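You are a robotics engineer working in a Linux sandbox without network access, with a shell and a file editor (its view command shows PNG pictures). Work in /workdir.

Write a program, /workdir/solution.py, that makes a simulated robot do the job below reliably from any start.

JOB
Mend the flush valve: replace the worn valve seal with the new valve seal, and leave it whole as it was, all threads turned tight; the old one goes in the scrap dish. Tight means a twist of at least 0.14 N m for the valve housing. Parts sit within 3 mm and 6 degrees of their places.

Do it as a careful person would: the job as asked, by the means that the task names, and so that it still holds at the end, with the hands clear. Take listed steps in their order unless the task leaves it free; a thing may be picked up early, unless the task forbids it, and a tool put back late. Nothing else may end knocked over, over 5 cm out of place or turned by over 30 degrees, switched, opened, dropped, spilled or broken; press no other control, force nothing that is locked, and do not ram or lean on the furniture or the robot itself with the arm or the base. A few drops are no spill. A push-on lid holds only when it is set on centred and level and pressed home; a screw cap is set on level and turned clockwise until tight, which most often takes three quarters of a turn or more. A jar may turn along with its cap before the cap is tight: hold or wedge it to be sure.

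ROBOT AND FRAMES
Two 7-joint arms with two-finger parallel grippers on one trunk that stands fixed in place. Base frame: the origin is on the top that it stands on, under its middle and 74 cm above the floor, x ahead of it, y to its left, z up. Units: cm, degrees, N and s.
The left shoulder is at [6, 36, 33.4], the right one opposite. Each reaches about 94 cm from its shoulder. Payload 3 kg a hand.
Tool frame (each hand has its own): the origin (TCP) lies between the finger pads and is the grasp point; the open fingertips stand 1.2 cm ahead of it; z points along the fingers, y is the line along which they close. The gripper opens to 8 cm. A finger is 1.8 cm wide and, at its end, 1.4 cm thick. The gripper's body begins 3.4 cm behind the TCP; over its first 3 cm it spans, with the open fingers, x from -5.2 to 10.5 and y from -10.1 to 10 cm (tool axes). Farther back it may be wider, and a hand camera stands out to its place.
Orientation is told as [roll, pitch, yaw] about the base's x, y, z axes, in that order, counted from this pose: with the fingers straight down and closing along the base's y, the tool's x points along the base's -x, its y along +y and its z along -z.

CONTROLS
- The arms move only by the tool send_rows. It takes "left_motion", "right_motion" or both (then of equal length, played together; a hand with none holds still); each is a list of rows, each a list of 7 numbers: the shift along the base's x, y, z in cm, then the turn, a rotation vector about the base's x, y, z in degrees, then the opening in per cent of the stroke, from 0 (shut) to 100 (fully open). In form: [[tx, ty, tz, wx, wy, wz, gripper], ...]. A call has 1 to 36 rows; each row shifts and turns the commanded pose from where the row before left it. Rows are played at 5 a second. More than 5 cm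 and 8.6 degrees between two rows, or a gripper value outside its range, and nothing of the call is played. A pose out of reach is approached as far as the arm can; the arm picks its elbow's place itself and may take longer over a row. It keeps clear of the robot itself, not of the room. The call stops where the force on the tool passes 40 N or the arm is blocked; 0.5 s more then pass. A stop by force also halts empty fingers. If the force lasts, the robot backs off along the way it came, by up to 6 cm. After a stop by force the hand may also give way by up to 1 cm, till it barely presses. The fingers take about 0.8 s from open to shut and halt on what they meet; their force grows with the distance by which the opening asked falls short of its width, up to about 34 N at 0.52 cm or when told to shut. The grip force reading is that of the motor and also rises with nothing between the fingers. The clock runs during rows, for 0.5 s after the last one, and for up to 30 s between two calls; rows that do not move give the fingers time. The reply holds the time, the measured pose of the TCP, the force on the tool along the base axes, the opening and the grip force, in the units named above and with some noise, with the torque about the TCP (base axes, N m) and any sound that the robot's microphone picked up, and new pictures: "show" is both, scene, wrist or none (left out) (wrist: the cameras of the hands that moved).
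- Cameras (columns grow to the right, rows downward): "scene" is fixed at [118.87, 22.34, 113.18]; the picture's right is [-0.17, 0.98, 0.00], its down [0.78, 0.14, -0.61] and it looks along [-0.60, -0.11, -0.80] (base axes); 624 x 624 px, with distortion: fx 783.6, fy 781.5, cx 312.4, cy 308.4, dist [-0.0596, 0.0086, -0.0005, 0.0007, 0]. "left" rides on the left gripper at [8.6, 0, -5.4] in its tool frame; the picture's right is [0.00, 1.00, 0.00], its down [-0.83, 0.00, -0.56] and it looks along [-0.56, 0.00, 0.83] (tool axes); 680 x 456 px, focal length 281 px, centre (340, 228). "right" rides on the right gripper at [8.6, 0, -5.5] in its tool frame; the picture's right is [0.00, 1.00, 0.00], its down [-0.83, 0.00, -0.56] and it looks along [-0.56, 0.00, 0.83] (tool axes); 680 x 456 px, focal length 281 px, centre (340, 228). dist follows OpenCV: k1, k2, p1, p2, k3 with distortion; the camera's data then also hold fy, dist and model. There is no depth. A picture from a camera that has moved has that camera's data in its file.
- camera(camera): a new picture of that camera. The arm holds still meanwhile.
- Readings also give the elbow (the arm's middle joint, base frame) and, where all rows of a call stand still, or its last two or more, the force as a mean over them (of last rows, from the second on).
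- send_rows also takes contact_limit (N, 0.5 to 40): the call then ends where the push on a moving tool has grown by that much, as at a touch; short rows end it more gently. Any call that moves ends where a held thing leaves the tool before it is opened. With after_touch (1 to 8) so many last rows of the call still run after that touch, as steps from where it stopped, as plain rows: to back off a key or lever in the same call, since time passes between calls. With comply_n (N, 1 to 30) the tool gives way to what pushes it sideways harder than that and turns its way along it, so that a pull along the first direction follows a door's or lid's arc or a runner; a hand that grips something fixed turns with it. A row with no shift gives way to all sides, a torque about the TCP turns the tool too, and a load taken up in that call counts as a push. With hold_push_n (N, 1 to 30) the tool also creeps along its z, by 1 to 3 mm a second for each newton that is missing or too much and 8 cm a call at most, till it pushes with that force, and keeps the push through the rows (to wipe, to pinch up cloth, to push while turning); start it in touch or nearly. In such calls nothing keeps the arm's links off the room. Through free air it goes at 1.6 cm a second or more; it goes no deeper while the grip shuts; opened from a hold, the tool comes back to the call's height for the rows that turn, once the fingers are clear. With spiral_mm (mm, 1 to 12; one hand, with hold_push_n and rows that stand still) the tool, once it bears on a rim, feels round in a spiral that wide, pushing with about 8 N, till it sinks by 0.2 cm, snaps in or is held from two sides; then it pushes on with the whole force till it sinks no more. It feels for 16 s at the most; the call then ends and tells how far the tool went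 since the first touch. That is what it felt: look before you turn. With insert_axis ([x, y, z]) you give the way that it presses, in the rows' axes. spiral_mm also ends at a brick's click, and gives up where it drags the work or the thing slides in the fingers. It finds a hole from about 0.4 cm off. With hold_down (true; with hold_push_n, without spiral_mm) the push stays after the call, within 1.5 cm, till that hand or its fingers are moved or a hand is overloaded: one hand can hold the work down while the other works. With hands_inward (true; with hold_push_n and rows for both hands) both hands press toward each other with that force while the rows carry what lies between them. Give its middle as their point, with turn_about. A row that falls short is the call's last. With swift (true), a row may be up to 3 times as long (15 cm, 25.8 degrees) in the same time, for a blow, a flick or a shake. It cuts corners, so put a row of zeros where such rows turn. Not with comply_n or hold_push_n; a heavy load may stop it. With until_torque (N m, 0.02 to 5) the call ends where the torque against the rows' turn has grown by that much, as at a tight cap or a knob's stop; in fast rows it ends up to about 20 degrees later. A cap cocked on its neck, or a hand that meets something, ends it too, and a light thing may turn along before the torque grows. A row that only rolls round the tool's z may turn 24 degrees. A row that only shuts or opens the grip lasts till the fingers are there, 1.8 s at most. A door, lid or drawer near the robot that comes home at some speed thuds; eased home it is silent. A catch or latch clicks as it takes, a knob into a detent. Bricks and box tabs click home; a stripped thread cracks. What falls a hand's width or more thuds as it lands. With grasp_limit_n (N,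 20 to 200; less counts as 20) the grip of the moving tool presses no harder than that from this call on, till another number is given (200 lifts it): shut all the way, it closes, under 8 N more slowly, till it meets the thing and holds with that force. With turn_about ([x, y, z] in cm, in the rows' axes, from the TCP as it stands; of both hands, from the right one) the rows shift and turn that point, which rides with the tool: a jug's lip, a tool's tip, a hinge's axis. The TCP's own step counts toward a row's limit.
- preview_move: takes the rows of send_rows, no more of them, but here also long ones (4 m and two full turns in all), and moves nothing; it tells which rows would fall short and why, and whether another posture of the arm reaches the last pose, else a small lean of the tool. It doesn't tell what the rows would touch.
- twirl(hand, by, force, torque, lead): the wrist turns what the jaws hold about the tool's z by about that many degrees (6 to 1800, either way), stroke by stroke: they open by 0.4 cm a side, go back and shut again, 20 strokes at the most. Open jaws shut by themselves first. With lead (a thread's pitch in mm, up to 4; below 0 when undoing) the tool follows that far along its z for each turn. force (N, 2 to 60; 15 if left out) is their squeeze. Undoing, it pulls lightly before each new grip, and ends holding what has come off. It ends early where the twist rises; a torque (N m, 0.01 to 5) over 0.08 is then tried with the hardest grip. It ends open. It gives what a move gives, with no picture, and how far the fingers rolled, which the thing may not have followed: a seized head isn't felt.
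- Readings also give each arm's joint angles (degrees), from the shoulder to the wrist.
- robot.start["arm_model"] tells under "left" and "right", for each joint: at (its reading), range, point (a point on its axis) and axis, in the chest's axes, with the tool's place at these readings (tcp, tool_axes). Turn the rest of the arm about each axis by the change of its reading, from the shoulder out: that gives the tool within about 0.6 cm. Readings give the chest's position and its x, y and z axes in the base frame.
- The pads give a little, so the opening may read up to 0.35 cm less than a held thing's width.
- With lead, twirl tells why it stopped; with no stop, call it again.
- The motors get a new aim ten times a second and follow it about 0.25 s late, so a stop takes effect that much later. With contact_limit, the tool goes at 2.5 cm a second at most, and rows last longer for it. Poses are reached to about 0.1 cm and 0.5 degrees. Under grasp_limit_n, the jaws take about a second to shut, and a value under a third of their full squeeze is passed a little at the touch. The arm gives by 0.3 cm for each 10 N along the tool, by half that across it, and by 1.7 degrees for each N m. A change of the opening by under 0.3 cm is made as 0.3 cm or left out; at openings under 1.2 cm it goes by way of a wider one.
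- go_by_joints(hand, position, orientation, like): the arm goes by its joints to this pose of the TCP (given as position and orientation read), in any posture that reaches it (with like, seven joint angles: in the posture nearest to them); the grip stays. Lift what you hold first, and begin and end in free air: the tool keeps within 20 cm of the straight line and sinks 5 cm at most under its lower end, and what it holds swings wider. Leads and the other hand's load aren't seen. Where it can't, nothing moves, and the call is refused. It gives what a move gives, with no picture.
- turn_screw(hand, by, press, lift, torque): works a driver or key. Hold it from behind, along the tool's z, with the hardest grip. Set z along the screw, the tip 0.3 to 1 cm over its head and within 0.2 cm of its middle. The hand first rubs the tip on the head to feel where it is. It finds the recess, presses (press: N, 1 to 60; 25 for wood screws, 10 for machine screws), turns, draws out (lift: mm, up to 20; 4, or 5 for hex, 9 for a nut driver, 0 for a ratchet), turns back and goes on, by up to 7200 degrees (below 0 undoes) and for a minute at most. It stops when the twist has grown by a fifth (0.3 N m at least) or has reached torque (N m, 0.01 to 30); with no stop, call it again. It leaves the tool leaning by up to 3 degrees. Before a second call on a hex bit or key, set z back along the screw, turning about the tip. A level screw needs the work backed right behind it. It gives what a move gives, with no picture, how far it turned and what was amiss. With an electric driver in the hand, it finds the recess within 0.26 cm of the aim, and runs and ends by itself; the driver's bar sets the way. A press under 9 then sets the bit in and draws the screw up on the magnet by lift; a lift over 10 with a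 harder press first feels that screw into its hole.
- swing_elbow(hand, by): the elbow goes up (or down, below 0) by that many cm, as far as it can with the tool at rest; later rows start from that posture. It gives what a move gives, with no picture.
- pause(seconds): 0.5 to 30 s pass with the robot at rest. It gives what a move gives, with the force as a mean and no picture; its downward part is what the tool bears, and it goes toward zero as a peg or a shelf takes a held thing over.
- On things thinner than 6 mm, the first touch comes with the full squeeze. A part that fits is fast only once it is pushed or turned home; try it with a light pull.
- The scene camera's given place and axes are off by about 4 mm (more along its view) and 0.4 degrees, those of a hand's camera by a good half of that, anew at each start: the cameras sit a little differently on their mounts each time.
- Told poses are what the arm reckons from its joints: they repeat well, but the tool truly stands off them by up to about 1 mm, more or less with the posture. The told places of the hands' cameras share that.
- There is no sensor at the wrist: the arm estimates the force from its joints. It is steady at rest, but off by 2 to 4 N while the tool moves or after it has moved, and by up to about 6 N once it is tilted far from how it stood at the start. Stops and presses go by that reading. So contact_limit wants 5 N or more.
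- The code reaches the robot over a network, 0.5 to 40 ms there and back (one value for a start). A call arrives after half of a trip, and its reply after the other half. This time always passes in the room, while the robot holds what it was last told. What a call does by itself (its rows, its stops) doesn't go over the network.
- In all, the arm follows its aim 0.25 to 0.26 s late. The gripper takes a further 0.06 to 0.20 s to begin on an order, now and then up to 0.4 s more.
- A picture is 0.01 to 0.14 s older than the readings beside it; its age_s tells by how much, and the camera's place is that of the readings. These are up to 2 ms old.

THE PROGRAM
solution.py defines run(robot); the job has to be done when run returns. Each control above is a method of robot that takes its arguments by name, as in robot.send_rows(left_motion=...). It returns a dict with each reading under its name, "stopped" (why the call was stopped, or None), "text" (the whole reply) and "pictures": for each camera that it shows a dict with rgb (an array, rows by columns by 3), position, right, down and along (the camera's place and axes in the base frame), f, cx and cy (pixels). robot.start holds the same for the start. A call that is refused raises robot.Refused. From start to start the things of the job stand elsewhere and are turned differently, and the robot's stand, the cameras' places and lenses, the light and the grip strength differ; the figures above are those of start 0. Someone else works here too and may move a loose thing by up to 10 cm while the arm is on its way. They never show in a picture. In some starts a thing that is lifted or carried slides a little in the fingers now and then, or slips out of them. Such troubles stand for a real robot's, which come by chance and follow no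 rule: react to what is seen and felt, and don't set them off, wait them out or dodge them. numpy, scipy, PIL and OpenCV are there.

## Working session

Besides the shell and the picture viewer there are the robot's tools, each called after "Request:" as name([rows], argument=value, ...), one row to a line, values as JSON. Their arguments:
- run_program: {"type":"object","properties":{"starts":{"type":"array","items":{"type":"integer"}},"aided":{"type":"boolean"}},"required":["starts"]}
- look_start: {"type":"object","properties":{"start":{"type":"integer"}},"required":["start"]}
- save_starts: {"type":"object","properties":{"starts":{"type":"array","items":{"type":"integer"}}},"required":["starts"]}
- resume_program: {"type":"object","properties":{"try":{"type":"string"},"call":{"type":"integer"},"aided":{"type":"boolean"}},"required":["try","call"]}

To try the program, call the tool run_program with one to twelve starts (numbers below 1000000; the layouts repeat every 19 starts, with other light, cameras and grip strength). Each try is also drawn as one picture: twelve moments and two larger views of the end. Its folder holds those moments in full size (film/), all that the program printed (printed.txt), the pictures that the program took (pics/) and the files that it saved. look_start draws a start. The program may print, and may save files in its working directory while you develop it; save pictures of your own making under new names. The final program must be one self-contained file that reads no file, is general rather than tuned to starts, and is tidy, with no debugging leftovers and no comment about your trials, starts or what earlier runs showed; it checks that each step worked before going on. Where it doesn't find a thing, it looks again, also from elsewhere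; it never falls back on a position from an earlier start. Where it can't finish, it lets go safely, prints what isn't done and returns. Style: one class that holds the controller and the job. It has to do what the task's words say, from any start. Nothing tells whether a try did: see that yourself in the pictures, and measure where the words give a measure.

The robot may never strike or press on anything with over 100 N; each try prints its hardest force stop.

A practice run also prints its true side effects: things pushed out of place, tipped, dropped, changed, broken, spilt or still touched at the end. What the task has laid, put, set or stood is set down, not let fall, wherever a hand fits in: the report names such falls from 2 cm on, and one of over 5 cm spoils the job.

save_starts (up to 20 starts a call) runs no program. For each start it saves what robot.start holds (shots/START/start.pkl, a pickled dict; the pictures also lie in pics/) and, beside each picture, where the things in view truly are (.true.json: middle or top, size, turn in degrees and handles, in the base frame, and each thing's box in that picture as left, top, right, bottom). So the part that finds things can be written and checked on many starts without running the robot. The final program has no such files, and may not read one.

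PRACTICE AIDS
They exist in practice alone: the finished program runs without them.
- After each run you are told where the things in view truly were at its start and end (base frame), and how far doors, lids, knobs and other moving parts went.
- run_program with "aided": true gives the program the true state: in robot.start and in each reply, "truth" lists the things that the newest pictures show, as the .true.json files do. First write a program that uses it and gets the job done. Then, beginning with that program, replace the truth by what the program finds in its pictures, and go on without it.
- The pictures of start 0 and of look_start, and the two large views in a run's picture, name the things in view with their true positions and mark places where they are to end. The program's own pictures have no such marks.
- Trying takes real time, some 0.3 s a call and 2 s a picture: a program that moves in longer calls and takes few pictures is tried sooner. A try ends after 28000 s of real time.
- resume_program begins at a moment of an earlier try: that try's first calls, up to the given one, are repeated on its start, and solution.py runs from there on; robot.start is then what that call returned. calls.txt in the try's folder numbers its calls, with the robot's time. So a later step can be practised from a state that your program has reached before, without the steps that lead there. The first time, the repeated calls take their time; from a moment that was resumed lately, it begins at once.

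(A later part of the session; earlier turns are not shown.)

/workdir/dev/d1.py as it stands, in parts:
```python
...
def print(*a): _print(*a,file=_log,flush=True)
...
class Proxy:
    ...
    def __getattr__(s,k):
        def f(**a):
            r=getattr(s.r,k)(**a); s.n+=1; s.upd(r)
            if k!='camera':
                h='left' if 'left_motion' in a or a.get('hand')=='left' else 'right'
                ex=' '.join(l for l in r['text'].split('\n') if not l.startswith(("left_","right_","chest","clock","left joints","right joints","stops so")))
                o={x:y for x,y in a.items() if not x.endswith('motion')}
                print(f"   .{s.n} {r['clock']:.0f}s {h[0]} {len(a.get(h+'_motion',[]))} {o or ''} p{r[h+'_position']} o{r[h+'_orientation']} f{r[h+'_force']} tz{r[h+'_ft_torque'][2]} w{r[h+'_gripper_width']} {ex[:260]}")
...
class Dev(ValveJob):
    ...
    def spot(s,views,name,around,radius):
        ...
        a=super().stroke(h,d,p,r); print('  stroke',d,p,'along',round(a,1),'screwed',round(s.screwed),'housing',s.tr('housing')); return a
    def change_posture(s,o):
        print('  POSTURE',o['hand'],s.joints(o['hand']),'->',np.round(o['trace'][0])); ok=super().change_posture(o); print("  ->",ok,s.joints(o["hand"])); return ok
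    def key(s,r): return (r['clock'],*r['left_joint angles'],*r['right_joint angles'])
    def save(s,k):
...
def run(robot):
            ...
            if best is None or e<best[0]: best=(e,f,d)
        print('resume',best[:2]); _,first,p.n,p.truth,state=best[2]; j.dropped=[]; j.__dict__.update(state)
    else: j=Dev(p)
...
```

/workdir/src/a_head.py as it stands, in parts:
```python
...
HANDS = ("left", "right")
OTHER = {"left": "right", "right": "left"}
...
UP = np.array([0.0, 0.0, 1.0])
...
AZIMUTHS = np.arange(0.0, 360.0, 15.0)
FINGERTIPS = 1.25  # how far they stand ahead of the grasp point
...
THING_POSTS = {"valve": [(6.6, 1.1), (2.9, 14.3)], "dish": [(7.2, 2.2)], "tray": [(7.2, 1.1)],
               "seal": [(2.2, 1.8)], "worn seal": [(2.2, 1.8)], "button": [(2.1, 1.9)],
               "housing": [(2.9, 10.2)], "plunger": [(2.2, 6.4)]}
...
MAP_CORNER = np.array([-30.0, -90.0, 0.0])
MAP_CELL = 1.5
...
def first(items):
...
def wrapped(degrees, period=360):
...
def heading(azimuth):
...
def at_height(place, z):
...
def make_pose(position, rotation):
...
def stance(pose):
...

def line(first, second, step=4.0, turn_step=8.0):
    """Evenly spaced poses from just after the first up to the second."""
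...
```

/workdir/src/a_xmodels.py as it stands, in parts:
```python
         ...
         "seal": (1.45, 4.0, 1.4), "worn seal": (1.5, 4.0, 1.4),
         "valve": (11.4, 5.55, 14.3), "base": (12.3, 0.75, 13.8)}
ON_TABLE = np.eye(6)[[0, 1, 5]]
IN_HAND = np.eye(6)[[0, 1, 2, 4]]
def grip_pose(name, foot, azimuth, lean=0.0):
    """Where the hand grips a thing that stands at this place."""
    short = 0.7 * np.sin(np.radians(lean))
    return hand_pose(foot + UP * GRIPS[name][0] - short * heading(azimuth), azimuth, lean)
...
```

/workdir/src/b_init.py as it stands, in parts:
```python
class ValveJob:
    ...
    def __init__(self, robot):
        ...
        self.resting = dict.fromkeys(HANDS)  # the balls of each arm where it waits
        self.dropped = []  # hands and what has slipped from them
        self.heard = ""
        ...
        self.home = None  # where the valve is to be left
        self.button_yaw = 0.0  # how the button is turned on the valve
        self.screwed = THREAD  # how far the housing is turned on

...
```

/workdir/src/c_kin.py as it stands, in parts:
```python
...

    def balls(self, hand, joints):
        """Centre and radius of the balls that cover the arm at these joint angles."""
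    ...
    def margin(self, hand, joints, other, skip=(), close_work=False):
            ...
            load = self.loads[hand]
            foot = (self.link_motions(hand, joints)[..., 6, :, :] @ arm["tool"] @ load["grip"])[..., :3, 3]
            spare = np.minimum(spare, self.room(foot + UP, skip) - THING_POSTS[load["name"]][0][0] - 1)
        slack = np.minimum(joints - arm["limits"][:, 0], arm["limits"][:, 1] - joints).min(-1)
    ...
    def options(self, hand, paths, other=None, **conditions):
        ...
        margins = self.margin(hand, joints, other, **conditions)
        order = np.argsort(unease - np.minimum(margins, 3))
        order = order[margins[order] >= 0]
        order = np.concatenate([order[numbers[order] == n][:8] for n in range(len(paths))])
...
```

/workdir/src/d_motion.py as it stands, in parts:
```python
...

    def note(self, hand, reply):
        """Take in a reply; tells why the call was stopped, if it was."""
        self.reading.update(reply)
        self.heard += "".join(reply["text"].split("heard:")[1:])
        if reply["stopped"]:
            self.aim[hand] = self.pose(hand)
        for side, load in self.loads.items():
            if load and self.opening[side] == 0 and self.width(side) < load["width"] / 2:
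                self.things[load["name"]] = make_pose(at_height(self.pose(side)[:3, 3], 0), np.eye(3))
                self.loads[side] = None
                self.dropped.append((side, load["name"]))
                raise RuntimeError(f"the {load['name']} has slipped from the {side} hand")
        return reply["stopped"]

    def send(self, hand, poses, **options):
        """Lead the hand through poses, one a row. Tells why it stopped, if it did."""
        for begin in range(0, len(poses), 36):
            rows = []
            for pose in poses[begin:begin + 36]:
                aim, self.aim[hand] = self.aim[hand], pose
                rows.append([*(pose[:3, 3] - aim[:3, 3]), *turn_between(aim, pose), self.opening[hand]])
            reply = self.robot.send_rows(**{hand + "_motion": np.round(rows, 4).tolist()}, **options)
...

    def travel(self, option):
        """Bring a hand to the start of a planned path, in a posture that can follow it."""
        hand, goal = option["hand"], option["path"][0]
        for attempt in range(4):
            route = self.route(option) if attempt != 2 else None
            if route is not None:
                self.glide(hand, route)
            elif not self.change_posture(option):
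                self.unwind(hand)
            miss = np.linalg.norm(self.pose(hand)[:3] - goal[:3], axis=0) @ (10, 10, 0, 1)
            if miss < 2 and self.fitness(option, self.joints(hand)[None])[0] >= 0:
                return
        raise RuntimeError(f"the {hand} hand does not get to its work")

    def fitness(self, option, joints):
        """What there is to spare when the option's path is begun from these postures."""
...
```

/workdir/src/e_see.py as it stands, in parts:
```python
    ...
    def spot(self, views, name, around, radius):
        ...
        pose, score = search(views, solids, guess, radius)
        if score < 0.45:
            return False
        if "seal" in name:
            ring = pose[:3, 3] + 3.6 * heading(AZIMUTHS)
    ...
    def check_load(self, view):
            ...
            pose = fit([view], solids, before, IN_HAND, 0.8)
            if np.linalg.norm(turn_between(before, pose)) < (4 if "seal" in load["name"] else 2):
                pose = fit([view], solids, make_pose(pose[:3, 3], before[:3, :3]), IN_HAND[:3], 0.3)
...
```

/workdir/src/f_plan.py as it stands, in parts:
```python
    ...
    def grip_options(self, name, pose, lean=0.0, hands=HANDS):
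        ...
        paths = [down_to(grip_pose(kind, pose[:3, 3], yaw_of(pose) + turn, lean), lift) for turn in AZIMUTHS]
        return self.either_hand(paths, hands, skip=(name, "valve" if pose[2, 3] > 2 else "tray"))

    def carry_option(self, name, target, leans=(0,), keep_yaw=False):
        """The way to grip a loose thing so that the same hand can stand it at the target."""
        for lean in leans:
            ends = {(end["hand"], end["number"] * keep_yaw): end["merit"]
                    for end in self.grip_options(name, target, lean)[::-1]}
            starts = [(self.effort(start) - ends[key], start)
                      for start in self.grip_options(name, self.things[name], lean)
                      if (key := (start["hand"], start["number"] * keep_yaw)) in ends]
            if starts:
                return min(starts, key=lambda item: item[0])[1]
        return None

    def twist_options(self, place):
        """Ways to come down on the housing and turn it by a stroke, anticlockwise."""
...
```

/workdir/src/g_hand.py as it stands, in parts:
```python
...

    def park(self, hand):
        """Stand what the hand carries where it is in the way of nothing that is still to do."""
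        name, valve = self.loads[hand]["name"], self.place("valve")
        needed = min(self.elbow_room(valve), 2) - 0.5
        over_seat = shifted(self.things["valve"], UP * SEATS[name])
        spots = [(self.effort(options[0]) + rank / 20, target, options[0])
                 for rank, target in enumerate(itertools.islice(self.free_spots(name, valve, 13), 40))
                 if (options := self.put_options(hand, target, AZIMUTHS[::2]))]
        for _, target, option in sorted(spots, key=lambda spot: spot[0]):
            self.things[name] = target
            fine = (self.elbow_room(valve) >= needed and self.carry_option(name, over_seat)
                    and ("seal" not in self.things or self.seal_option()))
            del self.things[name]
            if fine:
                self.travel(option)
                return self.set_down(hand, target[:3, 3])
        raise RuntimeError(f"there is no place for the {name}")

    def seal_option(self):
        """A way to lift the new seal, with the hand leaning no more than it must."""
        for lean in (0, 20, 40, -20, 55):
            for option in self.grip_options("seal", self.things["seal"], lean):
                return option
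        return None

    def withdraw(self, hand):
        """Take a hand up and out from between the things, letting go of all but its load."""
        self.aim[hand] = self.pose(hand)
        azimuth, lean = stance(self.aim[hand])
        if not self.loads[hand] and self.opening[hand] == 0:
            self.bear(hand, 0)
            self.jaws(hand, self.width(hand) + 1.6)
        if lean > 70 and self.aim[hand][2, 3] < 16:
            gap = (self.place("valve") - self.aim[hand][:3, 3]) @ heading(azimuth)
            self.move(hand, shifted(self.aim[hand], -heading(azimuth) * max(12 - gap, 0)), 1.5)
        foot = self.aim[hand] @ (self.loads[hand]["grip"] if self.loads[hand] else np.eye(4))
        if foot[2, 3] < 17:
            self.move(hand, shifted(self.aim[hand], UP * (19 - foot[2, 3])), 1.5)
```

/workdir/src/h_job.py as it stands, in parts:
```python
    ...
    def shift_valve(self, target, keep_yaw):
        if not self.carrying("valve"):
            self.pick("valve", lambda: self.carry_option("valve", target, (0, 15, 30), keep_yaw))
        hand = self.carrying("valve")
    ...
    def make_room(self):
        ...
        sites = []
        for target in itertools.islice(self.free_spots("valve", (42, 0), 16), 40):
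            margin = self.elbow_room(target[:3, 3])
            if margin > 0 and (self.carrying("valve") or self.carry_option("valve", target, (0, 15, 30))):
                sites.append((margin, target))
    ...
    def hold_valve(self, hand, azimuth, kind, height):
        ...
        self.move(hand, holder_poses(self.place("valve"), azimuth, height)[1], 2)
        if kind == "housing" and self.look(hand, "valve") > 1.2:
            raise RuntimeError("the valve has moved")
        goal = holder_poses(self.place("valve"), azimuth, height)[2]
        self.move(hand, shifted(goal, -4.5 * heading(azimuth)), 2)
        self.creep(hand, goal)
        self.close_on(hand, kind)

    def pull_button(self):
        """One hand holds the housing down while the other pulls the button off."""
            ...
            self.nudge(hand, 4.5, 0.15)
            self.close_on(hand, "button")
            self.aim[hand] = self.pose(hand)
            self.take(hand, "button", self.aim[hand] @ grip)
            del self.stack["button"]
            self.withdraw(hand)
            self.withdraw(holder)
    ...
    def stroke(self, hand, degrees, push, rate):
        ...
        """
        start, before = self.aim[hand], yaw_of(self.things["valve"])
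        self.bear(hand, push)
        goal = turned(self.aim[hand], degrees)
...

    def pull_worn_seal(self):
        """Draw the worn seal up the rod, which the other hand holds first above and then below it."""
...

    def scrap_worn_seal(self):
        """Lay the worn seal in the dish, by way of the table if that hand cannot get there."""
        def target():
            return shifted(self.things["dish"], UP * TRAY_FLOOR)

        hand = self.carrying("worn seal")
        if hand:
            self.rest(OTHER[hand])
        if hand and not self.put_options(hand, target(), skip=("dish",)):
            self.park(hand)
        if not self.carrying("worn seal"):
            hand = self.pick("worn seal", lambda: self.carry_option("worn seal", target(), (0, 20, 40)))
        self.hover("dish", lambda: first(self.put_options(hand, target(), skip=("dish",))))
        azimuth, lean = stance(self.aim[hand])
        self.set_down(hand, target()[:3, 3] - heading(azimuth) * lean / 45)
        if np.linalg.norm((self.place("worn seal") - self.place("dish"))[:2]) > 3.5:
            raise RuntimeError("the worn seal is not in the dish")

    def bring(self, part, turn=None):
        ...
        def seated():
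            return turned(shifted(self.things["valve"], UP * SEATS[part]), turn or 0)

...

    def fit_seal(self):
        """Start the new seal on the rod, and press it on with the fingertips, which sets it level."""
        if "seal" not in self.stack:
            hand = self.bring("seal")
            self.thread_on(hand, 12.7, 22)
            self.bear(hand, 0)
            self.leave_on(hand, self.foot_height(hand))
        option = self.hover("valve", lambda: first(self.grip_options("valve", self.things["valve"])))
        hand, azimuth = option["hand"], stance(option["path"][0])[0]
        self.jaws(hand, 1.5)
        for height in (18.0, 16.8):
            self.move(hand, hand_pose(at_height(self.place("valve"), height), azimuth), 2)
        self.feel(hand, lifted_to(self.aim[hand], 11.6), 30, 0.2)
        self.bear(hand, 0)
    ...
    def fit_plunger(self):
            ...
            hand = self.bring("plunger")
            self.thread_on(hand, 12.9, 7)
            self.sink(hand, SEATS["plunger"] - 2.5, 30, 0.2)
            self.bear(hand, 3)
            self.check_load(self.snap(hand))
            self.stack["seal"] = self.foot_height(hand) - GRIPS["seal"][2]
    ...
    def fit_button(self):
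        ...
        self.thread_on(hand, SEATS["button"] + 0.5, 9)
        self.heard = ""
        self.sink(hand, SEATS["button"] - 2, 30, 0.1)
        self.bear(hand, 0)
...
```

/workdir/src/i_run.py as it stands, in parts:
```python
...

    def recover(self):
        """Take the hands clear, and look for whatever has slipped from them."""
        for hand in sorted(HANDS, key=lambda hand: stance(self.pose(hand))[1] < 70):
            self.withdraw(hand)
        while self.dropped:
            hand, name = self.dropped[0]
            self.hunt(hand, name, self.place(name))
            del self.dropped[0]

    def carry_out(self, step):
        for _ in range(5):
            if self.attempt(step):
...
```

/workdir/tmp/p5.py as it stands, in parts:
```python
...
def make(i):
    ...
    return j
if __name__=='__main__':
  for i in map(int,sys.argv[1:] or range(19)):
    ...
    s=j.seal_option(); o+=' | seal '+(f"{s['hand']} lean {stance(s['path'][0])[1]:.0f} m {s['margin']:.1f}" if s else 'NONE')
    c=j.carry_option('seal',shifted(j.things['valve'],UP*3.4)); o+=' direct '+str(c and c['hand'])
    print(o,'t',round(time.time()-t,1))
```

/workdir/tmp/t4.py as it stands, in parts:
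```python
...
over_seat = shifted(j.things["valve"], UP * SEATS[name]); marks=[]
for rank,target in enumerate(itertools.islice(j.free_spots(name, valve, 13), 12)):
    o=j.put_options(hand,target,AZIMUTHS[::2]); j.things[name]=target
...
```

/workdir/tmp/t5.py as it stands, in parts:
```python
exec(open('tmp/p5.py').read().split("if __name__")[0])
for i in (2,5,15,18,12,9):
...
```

```bash
cd /workdir && cp -r src tmp/src_031 && cat > tmp/e1.py <<'E'
import sys; sys.path.insert(0,'tmp')
from ed import *
# grip geometry
rep('a_xmodels','short = 0.7 * np.sin','short = 0.3 * np.sin')
rep('a_xmodels','"valve": (11.4, 5.55, 14.3)','"valve": (11.6, 5.55, 14.3)')
rep('b_init','''        self.button_yaw = 0.0  # how the button is turned on the valve
''','')
rep('b_init','''        self.heard = ""
''','''        self.shunned = []  # hands and poses that they have failed to get to
        self.dice = np.random.default_rng(0)
        self.heard = ""
''')
rep('c_kin','''    def balls(self, hand, joints):''','''    def tool_at(self, hand, joints):
        return self.link_motions(hand, joints)[..., 6, :, :] @ self.arms[hand]["tool"]

    def balls(self, hand, joints):''')
rep('c_kin','''            foot = (self.link_motions(hand, joints)[..., 6, :, :] @ arm["tool"] @ load["grip"])[..., :3, 3]
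''','''            foot = (self.tool_at(hand, joints) @ load["grip"])[..., :3, 3]
''')
rep('c_kin','''        order = np.argsort(unease - np.minimum(margins, 3))
''','''        for pose in (pose for side, pose in self.shunned if side == hand):
            margins[mismatch(paths[numbers, 0], pose) < 2] = -1
        order = np.argsort(unease - np.minimum(margins, 3))
''')
rep('a_head','''def line(first''','''def mismatch(first, second):
    """How far poses are apart, a turn of 4 degrees counting as about 1 cm."""
    return np.linalg.norm((first - second)[..., :3, :], axis=-2) @ (10, 10, 0, 1)


def line(first''')
redo('d_motion','note','''
    def note(self, hand, reply):
        """Take in a reply; tells why the call was stopped, if it was."""
        self.reading.update(reply)
        self.heard += "".join(reply["text"].split("heard:")[1:])
        if reply["stopped"]:
            self.aim[hand] = self.pose(hand)
        for side, load in self.loads.items():
            gone = side == hand and "left the tool" in (reply["stopped"] or "")
            if load and self.opening[side] == 0 and (gone or self.width(side) < load["width"] / 2):
                self.lose(side, load["name"])
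        return reply["stopped"]

    def lose(self, hand, name):
        """Note that a thing is no longer at the hand, and break off the step."""
        self.things[name] = make_pose(at_height(self.pose(hand)[:3, 3], 0), np.eye(3))
        self.stack.pop(name, None)
        self.loads[hand] = None
        self.lost.append((hand, name))
        raise RuntimeError(f"the {hand} hand has lost the {name}")
''')
rep('b_init','self.dropped = []','self.lost = []')
redo('d_motion','travel','''
    def travel(self, option):
        """Bring a hand to the start of a planned path, in a posture that can follow it."""
        hand, goal = option["hand"], option["path"][0]
        for attempt in range(5):
            route = self.route(option) if attempt != 2 else None
            if route is None:
                self.change_posture(option)
            else:
                self.glide(hand, route)
            if mismatch(self.pose(hand), goal) < 2 and self.fitness(option, self.joints(hand)[None])[0] >= 0:
                return
        self.shunned.append((hand, goal))
        raise RuntimeError(f"the {hand} hand does not get to its work")
''')
redo('d_motion','change_posture','''
    def swing(self, option):
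        """A safe way by the joints from above the hand to above the start of a planned path.

        It is the best of many drawn at random, and told as where it begins and as its postures.
        """
        hand, other, count = option["hand"], self.standing(OTHER[option["hand"]]), 240
        rises = np.array([[lifted_to(pose, z) for z in np.linspace(pose[2, 3], 58, 12)]
                          for pose in (self.aim[hand], option["path"][0])])
        trace, margins = self.rate(hand, np.array([self.joints(hand), option["trace"][0]]), rises, other)
        fine = np.minimum.accumulate(margins, 1) >= np.minimum(margins[:, :1] - 0.5, 0)
        levels = [self.dice.choice(np.flatnonzero(row), count) for row in fine]
        begin, end = trace[0, levels[0]], trace[1, levels[1]]
        via = (begin + end) / 2 + self.dice.normal(size=(count, 7)) * self.dice.choice((0, 15, 35), (count, 1))
        ways = np.concatenate([np.linspace(begin, via, 18, axis=1), np.linspace(via, end, 19, axis=1)[:, 1:]], 1)
        tools = self.tool_at(hand, ways)
        spare = np.minimum(self.margin(hand, ways, other), tools[..., 2, 3] - 22)
        if self.loads[hand]:
            spare[(tools @ self.loads[hand]["grip"])[..., 2, 2] < 0.5] = -9
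        merits = np.minimum(spare.min(1), 4) - np.abs(np.diff(ways, axis=1)).max(2).sum(1) / 100
        best = np.argmax(np.where(spare.min(1) > 0, merits, -np.inf))
        return (rises[0, levels[0][best]], ways[best]) if spare[best].min() > 0 else None

    def change_posture(self, option):
        """Rise, go by the joints to above the start of a planned path, and come down to it."""
        hand, swing = option["hand"], self.swing(option)
        if swing is None:
            return
        risen, way = swing
        self.move(hand, risen)
        stages = int(np.abs(way[17] - way[[0, -1]])[:, :6].max() / 60) + 1
        for posture in way[np.linspace(0, len(way) - 1, 2 * stages + 1).astype(int)[1:]]:
            pose = self.tool_at(hand, posture)
            try:
                reply = self.robot.go_by_joints(hand=hand, position=pose[:3, 3].tolist(),
                                                orientation=roll_pitch_yaw(pose), like=posture.tolist())
            except self.robot.Refused:
                return
            if self.note(hand, reply):
                raise RuntimeError(f"the {hand} arm was stopped on its way: {reply['stopped']}")
            self.aim[hand] = self.pose(hand)
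        self.move(hand, option["path"][0])
''')
redo('d_motion','unwind','')
rep('e_see','''< (4 if "seal" in load["name"] else 2):''','''< 5:''')
rep('e_see','''        if score < 0.45:
            return False
''','''        others = [other[:2, 3] for key, other in self.things.items() if key not in (name, "tray")]
        taken = "seal" not in name and any(np.linalg.norm(pose[:2, 3] - other) < 3 for other in others)
        if score < 0.45 or taken:
            return False
''')
redo('f_plan','carry_option','''
    def carry_option(self, name, target, leans=(0,), keep_yaw=False):
        """The way to grip a loose thing so that the same hand can stand it at the target."""
        starts = []
        for lean in leans:
            ends = {(end["hand"], end["number"] * keep_yaw): end["merit"]
                    for end in self.grip_options(name, target, lean)[::-1]}
            starts += [(self.effort(start) - ends[key] + lean / 25, start)
                       for start in self.grip_options(name, self.things[name], lean)
                       if (key := (start["hand"], start["number"] * keep_yaw)) in ends]
        return min(starts, key=lambda item: item[0])[1] if starts else None
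''')
redo('f_plan','free_spots','''
    def free_spots(self, name, near, wanted, hands=HANDS):
        """Bare places for a thing within reach of these hands, the roomiest and nearest first."""
        cells = np.argwhere(self.inland > 8)
        spots = np.pad(cells * MAP_CELL, ((0, 0), (0, 1))) + MAP_CORNER
        room = self.room(spots, skip=(name,))
        for hand in hands:
            room[abs(np.linalg.norm((spots - self.arms[hand]["points"][0])[:, :2], axis=1) - 51) > 25] = 0
        merits = np.minimum(room, wanted) - 0.15 * np.linalg.norm(spots - at_height(near, 0), axis=1)
        chosen = []
        for i in np.argsort(-merits):
            if room[i] > THING_POSTS[name][0][0] + 4 and all(np.linalg.norm(spots[i] - s) > 4 for s in chosen):
                chosen.append(spots[i])
        return make_pose(np.reshape(chosen, (-1, 3)), np.eye(3))
''')
redo('g_hand','park','''
    def park(self, hand):
        """Stand what the hand carries where it is least in the way of what is still to do."""
        name, valve = self.loads[hand]["name"], self.place("valve")
        needed = min(self.elbow_room(valve), 2) - 0.5
        spots = [(self.effort(options[0]) + rank / 20, target, options[0])
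                 for rank, target in enumerate(self.free_spots(name, valve, 13, (hand,))[:70])
                 if (options := self.put_options(hand, target, AZIMUTHS[::2]))]
        rated = []
        for _, target, option in sorted(spots, key=lambda spot: spot[0]):
            self.things[name] = target
            spare = self.elbow_room(valve)
            if not self.onward_option(name) or "seal" in self.things and not self.seal_option():
                spare -= 20
            del self.things[name]
            rated.append((spare, target, option))
            if spare >= needed:
                break
        if not rated:
            raise RuntimeError(f"there is no place for the {name}")
        _, target, option = max(rated, key=lambda spot: spot[0])
        self.travel(option)
        self.set_down(hand, target[:3, 3])
''')
rep('f_plan','''    def twist_options(''','''    def goal_of(self, part):
        """Where a part is to end."""
        if part == "worn seal":
            return shifted(self.things["dish"], UP * TRAY_FLOOR)
        return shifted(self.things["valve"], UP * SEATS[part])

    def onward_option(self, part):
        return self.carry_option(part, self.goal_of(part), (0, 20, 40) if part == "worn seal" else (0,))

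    def twist_options(''')
rep('f_plan','''skip=(name, "valve" if pose[2, 3] > 2 else "tray"))''','''skip=(name, "valve") if pose[2, 3] > 2 else (name, "tray", "dish" * (name == "worn seal")))''')
redo('g_hand','withdraw','''
    def withdraw(self, hand):
        """Take a hand up and out from between the things, letting go of all but its load."""
        self.aim[hand] = self.pose(hand)
        azimuth, lean = stance(self.aim[hand])
        away = self.things.get("valve", np.eye(4))[:3, 3] - self.aim[hand][:3, 3]
        if not self.loads[hand] and self.opening[hand] == 0:
            self.bear(hand, 0)
            self.jaws(hand, 8 if lean < 70 and np.hypot(*away[:2]) < 3 else self.width(hand) + 1.6)
        if lean > 70 and self.aim[hand][2, 3] < 16:
            back = max(12 - away @ heading(azimuth), 0)
            self.move(hand, shifted(self.aim[hand], -heading(azimuth) * back), 1.5)
        foot = self.aim[hand] @ (self.loads[hand]["grip"] if self.loads[hand] else np.eye(4))
        if foot[2, 3] < 17:
            self.move(hand, shifted(self.aim[hand], UP * (19 - foot[2, 3])), 1.5)
''')
rep('h_job','''self.carry_option("valve", target, (0, 15, 30), keep_yaw)''','''self.carry_option("valve", target, LEANS, keep_yaw)''')
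rep('h_job','''self.carry_option("valve", target, (0, 15, 30))''','''self.carry_option("valve", target, LEANS)''')
rep('h_job','''itertools.islice(self.free_spots("valve", (42, 0), 16), 40)''','''self.free_spots("valve", (42, 0), 16)[:40]''')
rep('a_xmodels','''ON_TABLE =''','''LEANS = (0, 15, 30, 45, 60)  # those at which the whole valve may be gripped
ON_TABLE =''')
# strokes keep their axis
rep('h_job','''        start, before = self.aim[hand], yaw_of(self.things["valve"])
''','''        start, before = self.aim[hand], self.things["valve"]
''')
rep('h_job','''        self.look(hand, "valve")
        along = wrapped(yaw_of(self.things["valve"]) - before - went / 2, 180) + went / 2
        self.things["valve"] = turned(self.things["valve"], before + along - yaw_of(self.things["valve"]))
''','''        centred = self.look(hand, "valve") < 0.5  # then the fingers will draw it back to their axis
        along = wrapped(yaw_of(self.things["valve"]) - yaw_of(before) - went / 2, 180) + went / 2
        axis = before if centred else self.things["valve"]
        self.things["valve"] = make_pose(axis[:3, 3], turned(before, along)[:3, :3])
''')
redo('h_job','pull_worn_seal','''
    def press_seal(self, option, height, force):
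        """Press a seal down the rod with the fingertips, which sets it level; tells where it got."""
        hand, (azimuth, lean) = option["hand"], stance(option["path"][0])
        over_foot = GRIPS["seal"][2] + np.dot((FINGERTIPS, 0.95), heading(lean)[:2])
        pose = grip_pose("seal", self.place("valve"), azimuth, lean)
        self.jaws(hand, 1.5)
        for z in (ROD_TIP + 1.6, ROD_TIP + 0.4):
            self.move(hand, lifted_to(pose, z + over_foot), 2)
        self.feel(hand, lifted_to(pose, height + over_foot), force, 0.2)
        self.bear(hand, 0)
        reached = self.pose(hand)[2, 3] - over_foot
        self.withdraw(hand)
        return reached

    def draw_seal(self, hand, height):
        """Draw the gripped worn seal up the rod to this height."""
        before = self.pose(hand)[2, 3] - self.stack["worn seal"]
        rise, self.stack["worn seal"] = height - self.stack["worn seal"], height
        self.nudge(hand, rise, 0.2)
        self.bear(hand, 0)
        self.stack["worn seal"] = self.pose(hand)[2, 3] - before
        self.expect(hand, "worn seal")

    def pull_worn_seal(self):
        """Draw the worn seal up the rod, which the other hand holds first above and then below it."""
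        if "worn seal" not in self.stack:
            return
        hold, pull = self.meet("worn seal", 1)
        holder, hand, azimuth = hold["hand"], pull["hand"], AZIMUTHS[hold["number"]]
        hold["other"], seat = self.swept(pull), SEATS["worn seal"]
        if self.stack["worn seal"] != seat and self.press_seal(pull, seat - 1.2, 22) < seat - 0.7:
            self.lose(hand, "worn seal")
        self.stack["worn seal"] = seat
        self.grasp(pull, "valve", "worn seal", seat)
        self.travel(hold)
        self.hold_valve(holder, azimuth, "base", ROD_TIP - 0.9)
        self.draw_seal(hand, seat + 1.8)
        self.jaws(hand, self.width(hand) + 0.8)
        self.nudge(hand, -0.6)  # clear of the seat, the pads can take more of it
        self.close_on(hand, "worn seal")
        grip = np.linalg.inv(self.pose(hand)) @ shifted(self.things["valve"], UP * self.stack["worn seal"])
        self.draw_seal(hand, 9.3)
        self.leave_rod(holder, azimuth)
        self.hold_valve(holder, azimuth, "base", 7)
        self.draw_seal(hand, ROD_TIP + 2.5)
        self.aim[hand] = self.pose(hand)
        self.take(hand, "worn seal", self.aim[hand] @ grip)
        del self.stack["worn seal"]
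        self.withdraw(hand)
        self.withdraw(holder)
''')
rep('h_job','''    def pull_button(self):''','''    def leave_rod(self, hand, azimuth):
        self.jaws(hand, 1.6)
        self.move(hand, holder_poses(self.place("valve"), azimuth, self.aim[hand][2, 3])[1], 1.5)

    def pull_button(self):''')
rep('h_job','''            self.close_on(hand, "button")
''','''            self.expect(hand, "button")
''')
redo('g_hand','close_on','''
    def expect(self, hand, kind):
        """See by the opening that the fingers are shut on a thing of this kind."""
        if kind == "button" and self.width(hand) < 1:
            self.lose(hand, kind)
        if abs(self.width(hand) - GRIPS[kind][1]) > (0.65 if "seal" in kind else 0.4):
            raise RuntimeError(f"the {hand} hand has missed the {kind}")

    def close_on(self, hand, kind):
        self.jaws(hand, 0)
        self.expect(hand, kind)
''')
redo('h_job','scrap_worn_seal','''
    def scrap_worn_seal(self):
        """Lay the worn seal in the dish, by way of the table if that hand cannot get there."""
        def plan():
            return first(self.put_options(hand, self.goal_of("worn seal"), skip=("dish",)))

        hand = self.carrying("worn seal")
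        if hand:
            self.rest(OTHER[hand])
            if not plan():
                self.park(hand)
        hand = self.carrying("worn seal") or self.pick("worn seal", lambda: self.onward_option("worn seal"))
        self.hover("dish", plan)
        azimuth, lean = stance(self.aim[hand])
        self.set_down(hand, self.goal_of("worn seal")[:3, 3] - heading(azimuth) * lean / 45)
        if np.linalg.norm((self.place("worn seal") - self.place("dish"))[:2]) > 3.5:
            raise RuntimeError("the worn seal is not in the dish")
''')
rep('h_job','''turned(shifted(self.things["valve"], UP * SEATS[part]), turn or 0)''','''turned(self.goal_of(part), turn or 0)''')
redo('h_job','fit_seal','''
    def fit_seal(self):
        """Start the new seal on the rod, and press it some way down."""
        if "seal" not in self.stack:
            hand = self.bring("seal")
            self.thread_on(hand, 12.7, 22)
            self.bear(hand, 0)
            self.leave_on(hand, self.foot_height(hand))
        option = self.hover("valve", lambda: first(self.grip_options("valve", self.things["valve"])))
        self.stack["seal"] = self.press_seal(option, 9, 30)
        if self.stack["seal"] > 10.8:
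            raise RuntimeError("the seal does not slide down the rod")
''')
rep('h_job','''            self.thread_on(hand, 12.9, 7)
            self.sink(hand, SEATS["plunger"] - 2.5, 30, 0.2)
''','''            self.thread_on(hand, 12.9, 7)
            self.sink(hand, SEATS["plunger"] - 0.2, 24, 0.25)
            self.bear(hand, 26)
''')
redo('i_run','recover','''
    def recover(self):
        """Take the hands clear, and look for whatever they have lost."""
        for hand in sorted(HANDS, key=lambda hand: stance(self.pose(hand))[1] < 70):
            self.withdraw(hand)
        while self.lost:
            hand, name = self.lost[0]
            self.rest(OTHER[hand])
            self.hunt(hand, name, self.place(name))
            del self.lost[0]
''')
rep('dev/d1.py','j.dropped=[]; ','j.lost=[]; j.shunned=[]; j.dice=np.random.default_rng(0); ')
rep('dev/d1.py','''ok=super().change_posture(o); print("  ->",ok,s.joints(o["hand"])); return ok''','''super().change_posture(o); print("  ->",s.joints(o["hand"]))''')
rep('dev/d1.py','''            r=getattr(s.r,k)(**a); s.n+=1''','''            try: r=getattr(s.r,k)(**a)
            except s.Refused as e: print('  REFUSED',k,str(e)[:200]); raise
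            s.n+=1''')
rep('dev/d1.py','''o={x:y for x,y in a.items() if not x.endswith('motion')}''','''o={x:(np.round(y).astype(int).tolist() if x=='like' else y) for x,y in a.items() if not x.endswith(('motion','position','orientation','hand'))}''')
rep('dev/d1.py','''"stops so")''','''"stops so","head pan")''')
E
python3 tmp/e1.py && cat > tmp/sim.py <<'E'
# offline planning simulator: kinematics only
exec(open('tmp/p5.py').read().split("if __name__")[0])
import traceback
class Refused(Exception): pass
class Fake:
    Refused=Refused
    def __init__(s,j): s.j=j; s.start=j.robot.start
    def go_by_joints(s,hand,position,orientation,like):
        s.j.setq(hand,np.array(like)); s.j.nj+=1; return dict(stopped=None,text='')
class Sim(ValveJob):
    nj=0; rows=0; worst=9
    def setq(s,h,q): s.reading[h+'_joint angles']=q
    def pose(s,h): return s.tool_at(h,s.joints(h))
    def width(s,h): return 5.0
    def send(s,h,poses,**o):
        tr,miss=s.follow(h,s.joints(h)[None],np.asarray(poses)[None]); s.setq(h,tr[0,-1]); s.aim[h]=poses[-1]; s.rows+=len(poses)
        if miss.max()>1: print('   miss',h,round(miss.max(),1))
        lim=s.arms[h]['limits']
        if (tr<lim[:,0]).any() or (tr>lim[:,1]).any(): print('   LIMIT',h,np.round(tr[0,-1]))
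    def feel(s,h,pose,limit,step=.15): s.send(h,line(s.aim[h],pose,1)); return True
    def look(s,h,n): return 0
    def snap(s,h): return None
    def learn_load(s,v): pass
    def check_load(s,v): pass
    def bear(s,h,f): pass
    def expect(s,h,k): pass
    def valve_follows(s,h,r): return 'button' in (s.loads[h] or {}).get('name','')
    def stroke(s,h,d,p,r):
        s.send(h,line(s.aim[h],turned(s.aim[h],d),turn_step=r)); s.screwed-=d
        if s.screwed>THREAD+5: s.things['valve']=turned(s.things['valve'],-15); return -15
        return 0
    def sink(s,h,z,l,step=0):
        z=max(z,SEATS[s.loads[h]['name']]); return super().sink(h,z,l)
    def change_posture(s,o):
        q=s.joints(o['hand']).copy(); super().change_posture(o); print('   posture',o['hand'],np.round(q).astype(int),np.round(o['trace'][0]).astype(int),'FAILED' if (q==s.joints(o['hand'])).all() else '')
    def set_down(s,h,foot): print('   down',s.loads[h]['name'],h,foot[:2].round(),'lean',round(stance(s.aim[h])[1])); super().set_down(h,foot)
def sim(i,shift=None):
    j=make(i); j.__class__=Sim; j.robot=Fake(j)
    if shift is not None: j.things['valve']=shifted(j.things['valve'],shift)
    j.home=j.things['valve']
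    for h in HANDS: j.aim[h]=j.pose(h); j.resting[h]=j.standing(h)
    t=time.time(); print('START',i,j.place('valve')[:2].round(1),round(j.elbow_room(j.place('valve')),1))
    for title,step in j.steps()[1:]:
        if not j.carry_out(step): print('FAILED',title); break
    print('  done',round(time.time()-t),'s rows',j.rows,'joint moves',j.nj,flush=True); return j
if __name__=='__main__':
    for i in map(int,sys.argv[1:] or range(19)): sim(i)
E
python3 tmp/sim.py 1 2 2>&1 | cut -c1-200
```

```text
START 1 [33.9 -1.1] 2.2
   down button left [ 48. -15.] lean 0
   down housing right [ 38. -21.] lean 0
   down plunger right [20. -2.] lean 0
   posture right [  39   -6    8  150 -134   11  -35] [28 58 19 68 37 51 79] 
   down worn seal right [60. 22.] lean 45
   posture left [-38 -39 -14 134  -9  83 -33] [ 58  16  16 130  -8  34 -25] 
   posture left [ 57  16  17 130  -8  34 -25] [-33 -21  87 142  31  43 -81] 
  done 26 s rows 1570 joint moves 8
START 2 [ 8.9 19.1] -1.0
   posture right [ 47   5  34 135  69  38  64] [ -8 -13   0 148  15  87  15] 
   down valve right [ 33. -34.] lean 45
   posture right [ -8 -11   0 149  15  86  15] [-45  15  -6 140  42 110  15] 
   posture left [ 41  55  46  67 -39  72 -45] [ 25  -4  39 158   6  25 -57] 
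   down button left [24.  2.] lean 0
   posture left [ 36  61  64  63 -52  83 -91] [ -8  15   9 118  -3  47 -73] 
   down housing left [64. 36.] lean 0
   posture left [ 47  49  36  66 -28  73 -99] [-34  -8  37 152   8  35 -49] 
   down plunger left [48. 34.] lean 0
   posture left [  23   50   47  103  -38    4 -191] [ 56  34  11 103  22  80  31] 
   down worn seal left [ 20. -16.] lean 45
   posture right [-38 -39 -15 134  -9  83 -33] [ 30  81  78  72 -59  73 111] 
   posture right [ 30  81  78  72 -59  73 111] [ 57  21  14 120   4  58  23] 
   down seal right [21. 14.] lean 20
   posture left [ -4 -49 -36 133 -27  90 -30] [ -7  10  69 149 160 -29 -25] FAILED
   posture left [ -4 -49 -36 133 -27  90 -30] [ -7  10  69 149 160 -29 -25] FAILED
   posture left [ -4 -49 -36 133 -27  90 -30] [ -7  10  69 149 160 -29 -25] FAILED
   posture left [ -4 -49 -36 133 -27  90 -30] [ -7  10  69 149 160 -29 -25] FAILED
   posture left [ -4 -49 -36 133 -27  90 -30] [ -7  10  69 149 160 -29 -25] FAILED
Setback: the left hand does not get to its work
   posture left [ -4 -49 -36 133 -27  90 -30] [  -7   10   69  149  160  -29 -145] FAILED
   posture left [ -4 -49 -36 133 -27  90 -30] [  -7   10   69  149  160  -29 -145] FAILED
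   posture left [ -4 -49 -36 133 -27  90 -30] [  -7   10   69  149  160  -29 -145] FAILED
   posture left [ -4 -49 -36 133 -27  90 -30] [  -7   10   69  149  160  -29 -145] FAILED
   posture left [ -4 -49 -36 133 -27  90 -30] [  -7   10   69  149  160  -29 -145] FAILED
Setback: the left hand does not get to its work
   posture right [ -3 -50 -37 133 -27  91 -29] [ 11  29  61 132 -40  41 -49] 
   posture right [ 15  25  56 132 -35  38 -53] [-53  40  92 156 -63  47  63] 
   down seal right [30. -8.] lean 0
   posture left [ -5  -6   7 152   1  35 -29] [ 65  44   6  67  -4  70 -49] 
   posture left [ 22  16 -23 118   8  48 -51] [ 65  43   6  64  -5  74 -49] 
   posture left [ 96  55 -44  68  37  70 -16] [ 49  -3  14 158   2  25  31] 
   posture right [-111   68   93  146  -17   91   70] [ 17  11  60 136  83  43  47] 
   down valve right [ 9. 19.] lean 60
  done 34 s rows 2060 joint moves 34
```

```bash
cd /workdir && cat > tmp/t6.py <<'E'
exec(open('tmp/sim.py').read().split("if __name__")[0])
exec('def showmap'+open('tmp/v1.py').read().split('def showmap')[1])
ims=[]
for i in map(int,sys.argv[1:]):
    j=make(i); marks=[]
    for k,t in enumerate(j.free_spots('valve',(42,0),16)[:40]):
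        r=j.elbow_room(t[:3,3]); marks.append((t[:3,3],f'{r:.0f}' if r>=0 else 'x'))
    print(i,[(m[0][:2].tolist(),m[1]) for m in marks if m[1]!='x'])
    showmap(j,'tmp/a.png',marks); ims.append(cv2.imread('tmp/a.png'))
cv2.imwrite('tmp/a.png',np.vstack([np.hstack(ims[:2]),np.hstack(ims[2:])]))
E
python3 tmp/t6.py 2 5 15 18
```

```text
Traceback (most recent call last):
  File "/workdir/tmp/t6.py", line 1, in <module>
    exec(open('tmp/sim.py').read().split("if __name__")[0])
    ~~~~^^^^^^^^^^^^^^^^^^^^^^^^^^^^^^^^^^^^^^^^^^^^^^^^^^^
  File "<string>", line 2
    exec(open('tmp/p5.py').read().split("
                                        ^
SyntaxError: unterminated string literal (detected at line 2)
```

View /workdir/tmp/a.png

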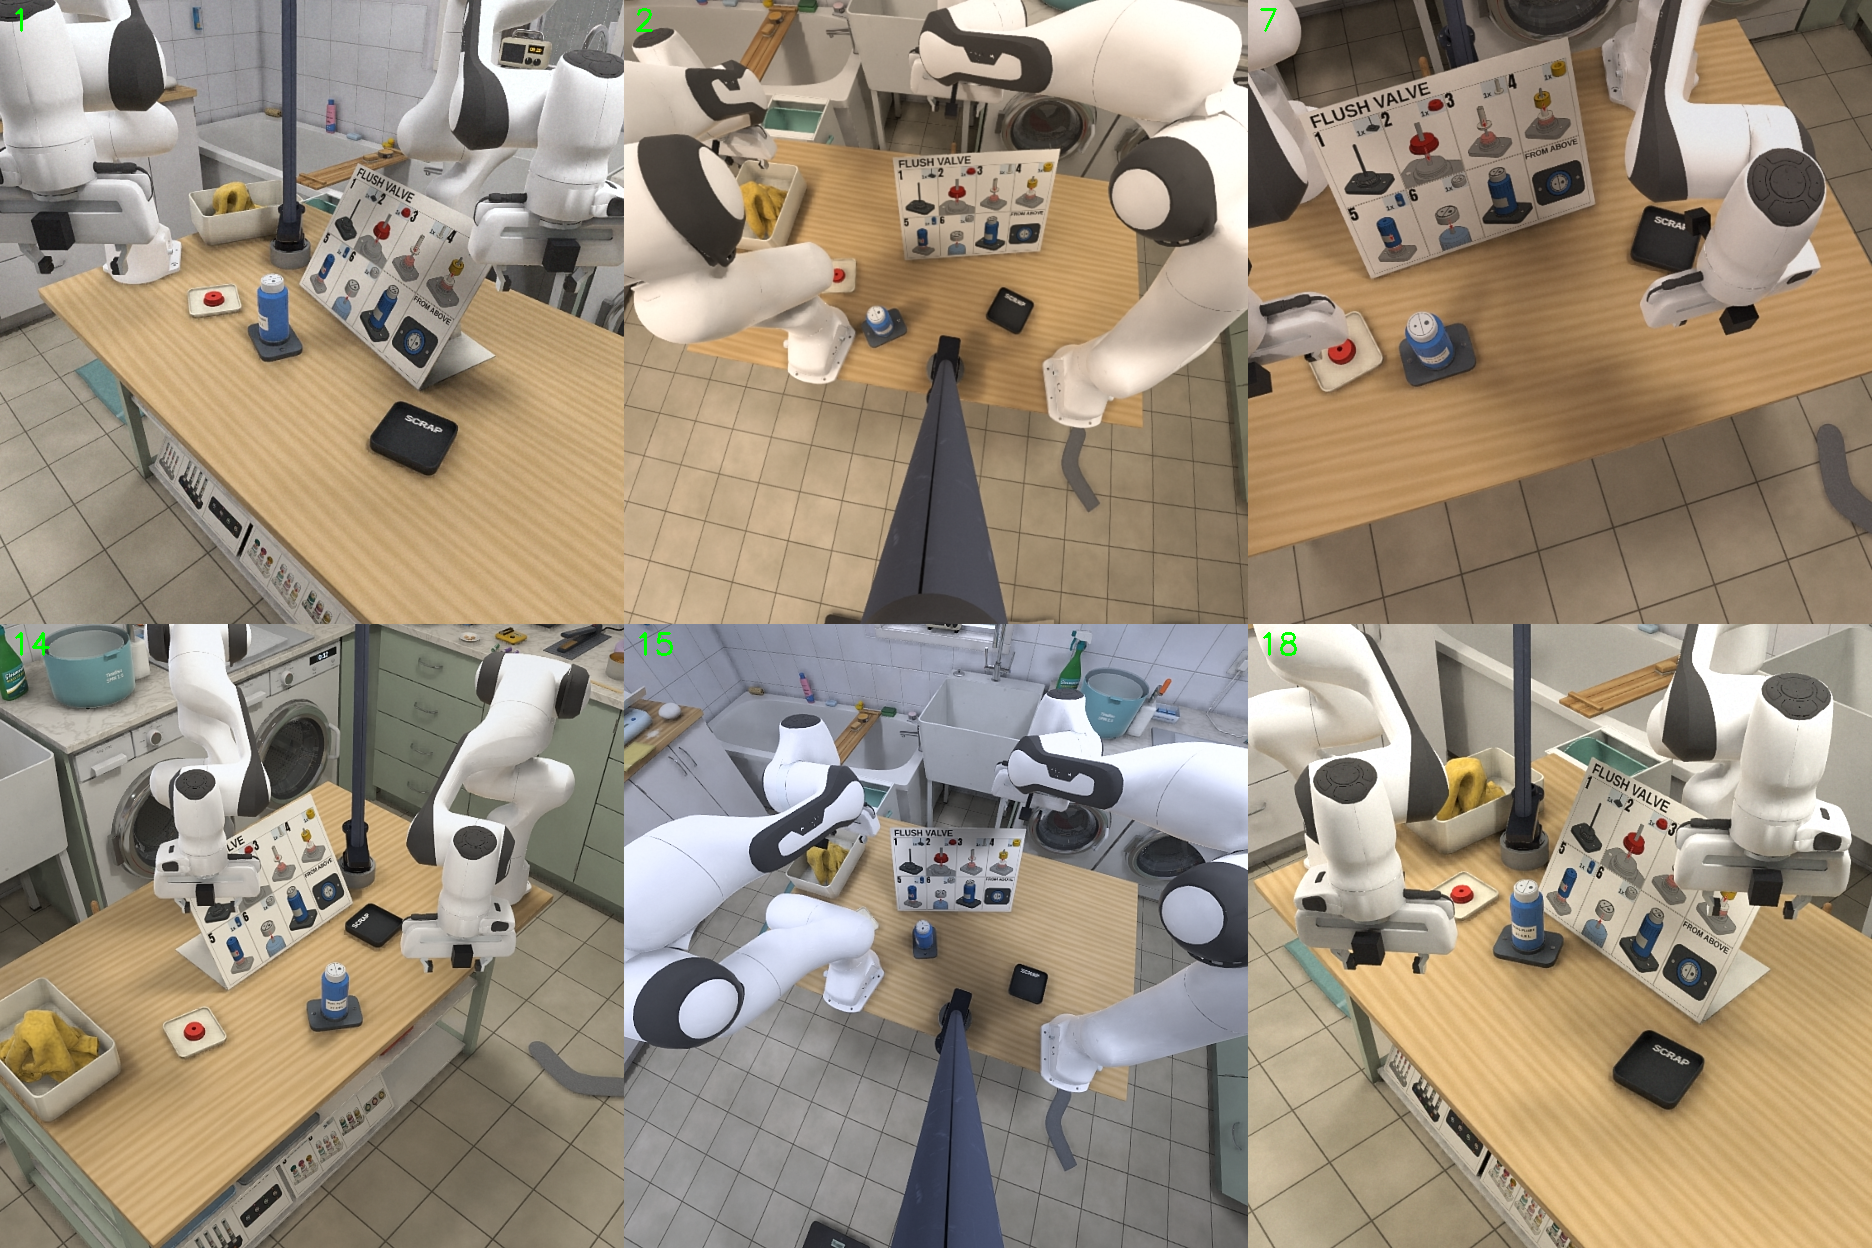

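```bash
cd /workdir && sed -i "1s/.*/exec(open('tmp\/sim.py').read().rsplit('if __name__',1)[0])/" tmp/t6.py && python3 tmp/t6.py 2 5 15 18
```

```text
2 [([33.0, -34.5], '3'), ([31.5, -30.0], '2')]
5 [([64.5, -12.0], '0'), ([42.0, -27.0], '2'), ([46.5, -27.0], '1'), ([39.0, -30.0], '2'), ([19.5, 13.5], '0'), ([64.5, -7.5], '1'), ([61.5, -15.0], '1'), ([39.0, -24.0], '3'), ([58.5, -18.0], '0'), ([36.0, -33.0], '3'), ([64.5, -3.0], '1'), ([60.0, -10.5], '0'), ([37.5, -19.5], '0'), ([36.0, -27.0], '3'), ([33.0, -30.0], '3')]
15 [([42.0, -24.0], '4'), ([46.5, -24.0], '2'), ([54.0, -22.5], '2'), ([24.0, 1.5], '1'), ([42.0, -28.5], '4'), ([22.5, 6.0], '1'), ([39.0, -31.5], '4'), ([39.0, -21.0], '4'), ([27.0, -1.5], '1'), ([49.5, -21.0], '1'), ([37.5, -27.0], '3'), ([34.5, -33.0], '3'), ([43.5, -19.5], '2'), ([30.0, -4.5], '1'), ([36.0, -16.5], '3'), ([27.0, 4.5], '1')]
18 [([42.0, 0.0], '4'), ([39.0, 3.0], '2'), ([45.0, 3.0], '5'), ([39.0, -3.0], '3'), ([45.0, -3.0], '6'), ([42.0, -6.0], '6'), ([36.0, 0.0], '2'), ([48.0, 0.0], '6'), ([42.0, 6.0], '3'), ([48.0, -6.0], '5'), ([37.5, -7.5], '6'), ([51.0, -3.0], '6'), ([51.0, 3.0], '6'), ([45.0, -9.0], '3'), ([40.5, -10.5], '3'), ([54.0, 0.0], '6'), ([37.5, -13.5], '4'), ([57.0, 3.0], '6'), ([48.0, 6.0], '5'), ([37.5, -18.0], '4'), ([34.5, -4.5], '3'), ([34.5, -21.0], '5'), ([42.0, 10.5], '2'), ([61.5, 6.0], '5'), ([54.0, 6.0], '6'), ([36.0, 6.0], '1'), ([31.5, 0.0], '1'), ([34.5, -10.5], '5'), ([31.5, -24.0], '3'), ([64.5, 9.0], '4'), ([33.0, -16.5], '4'), ([46.5, 10.5], '3'), ([51.0, 9.0], '3'), ([58.5, 9.0], '4')]
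```

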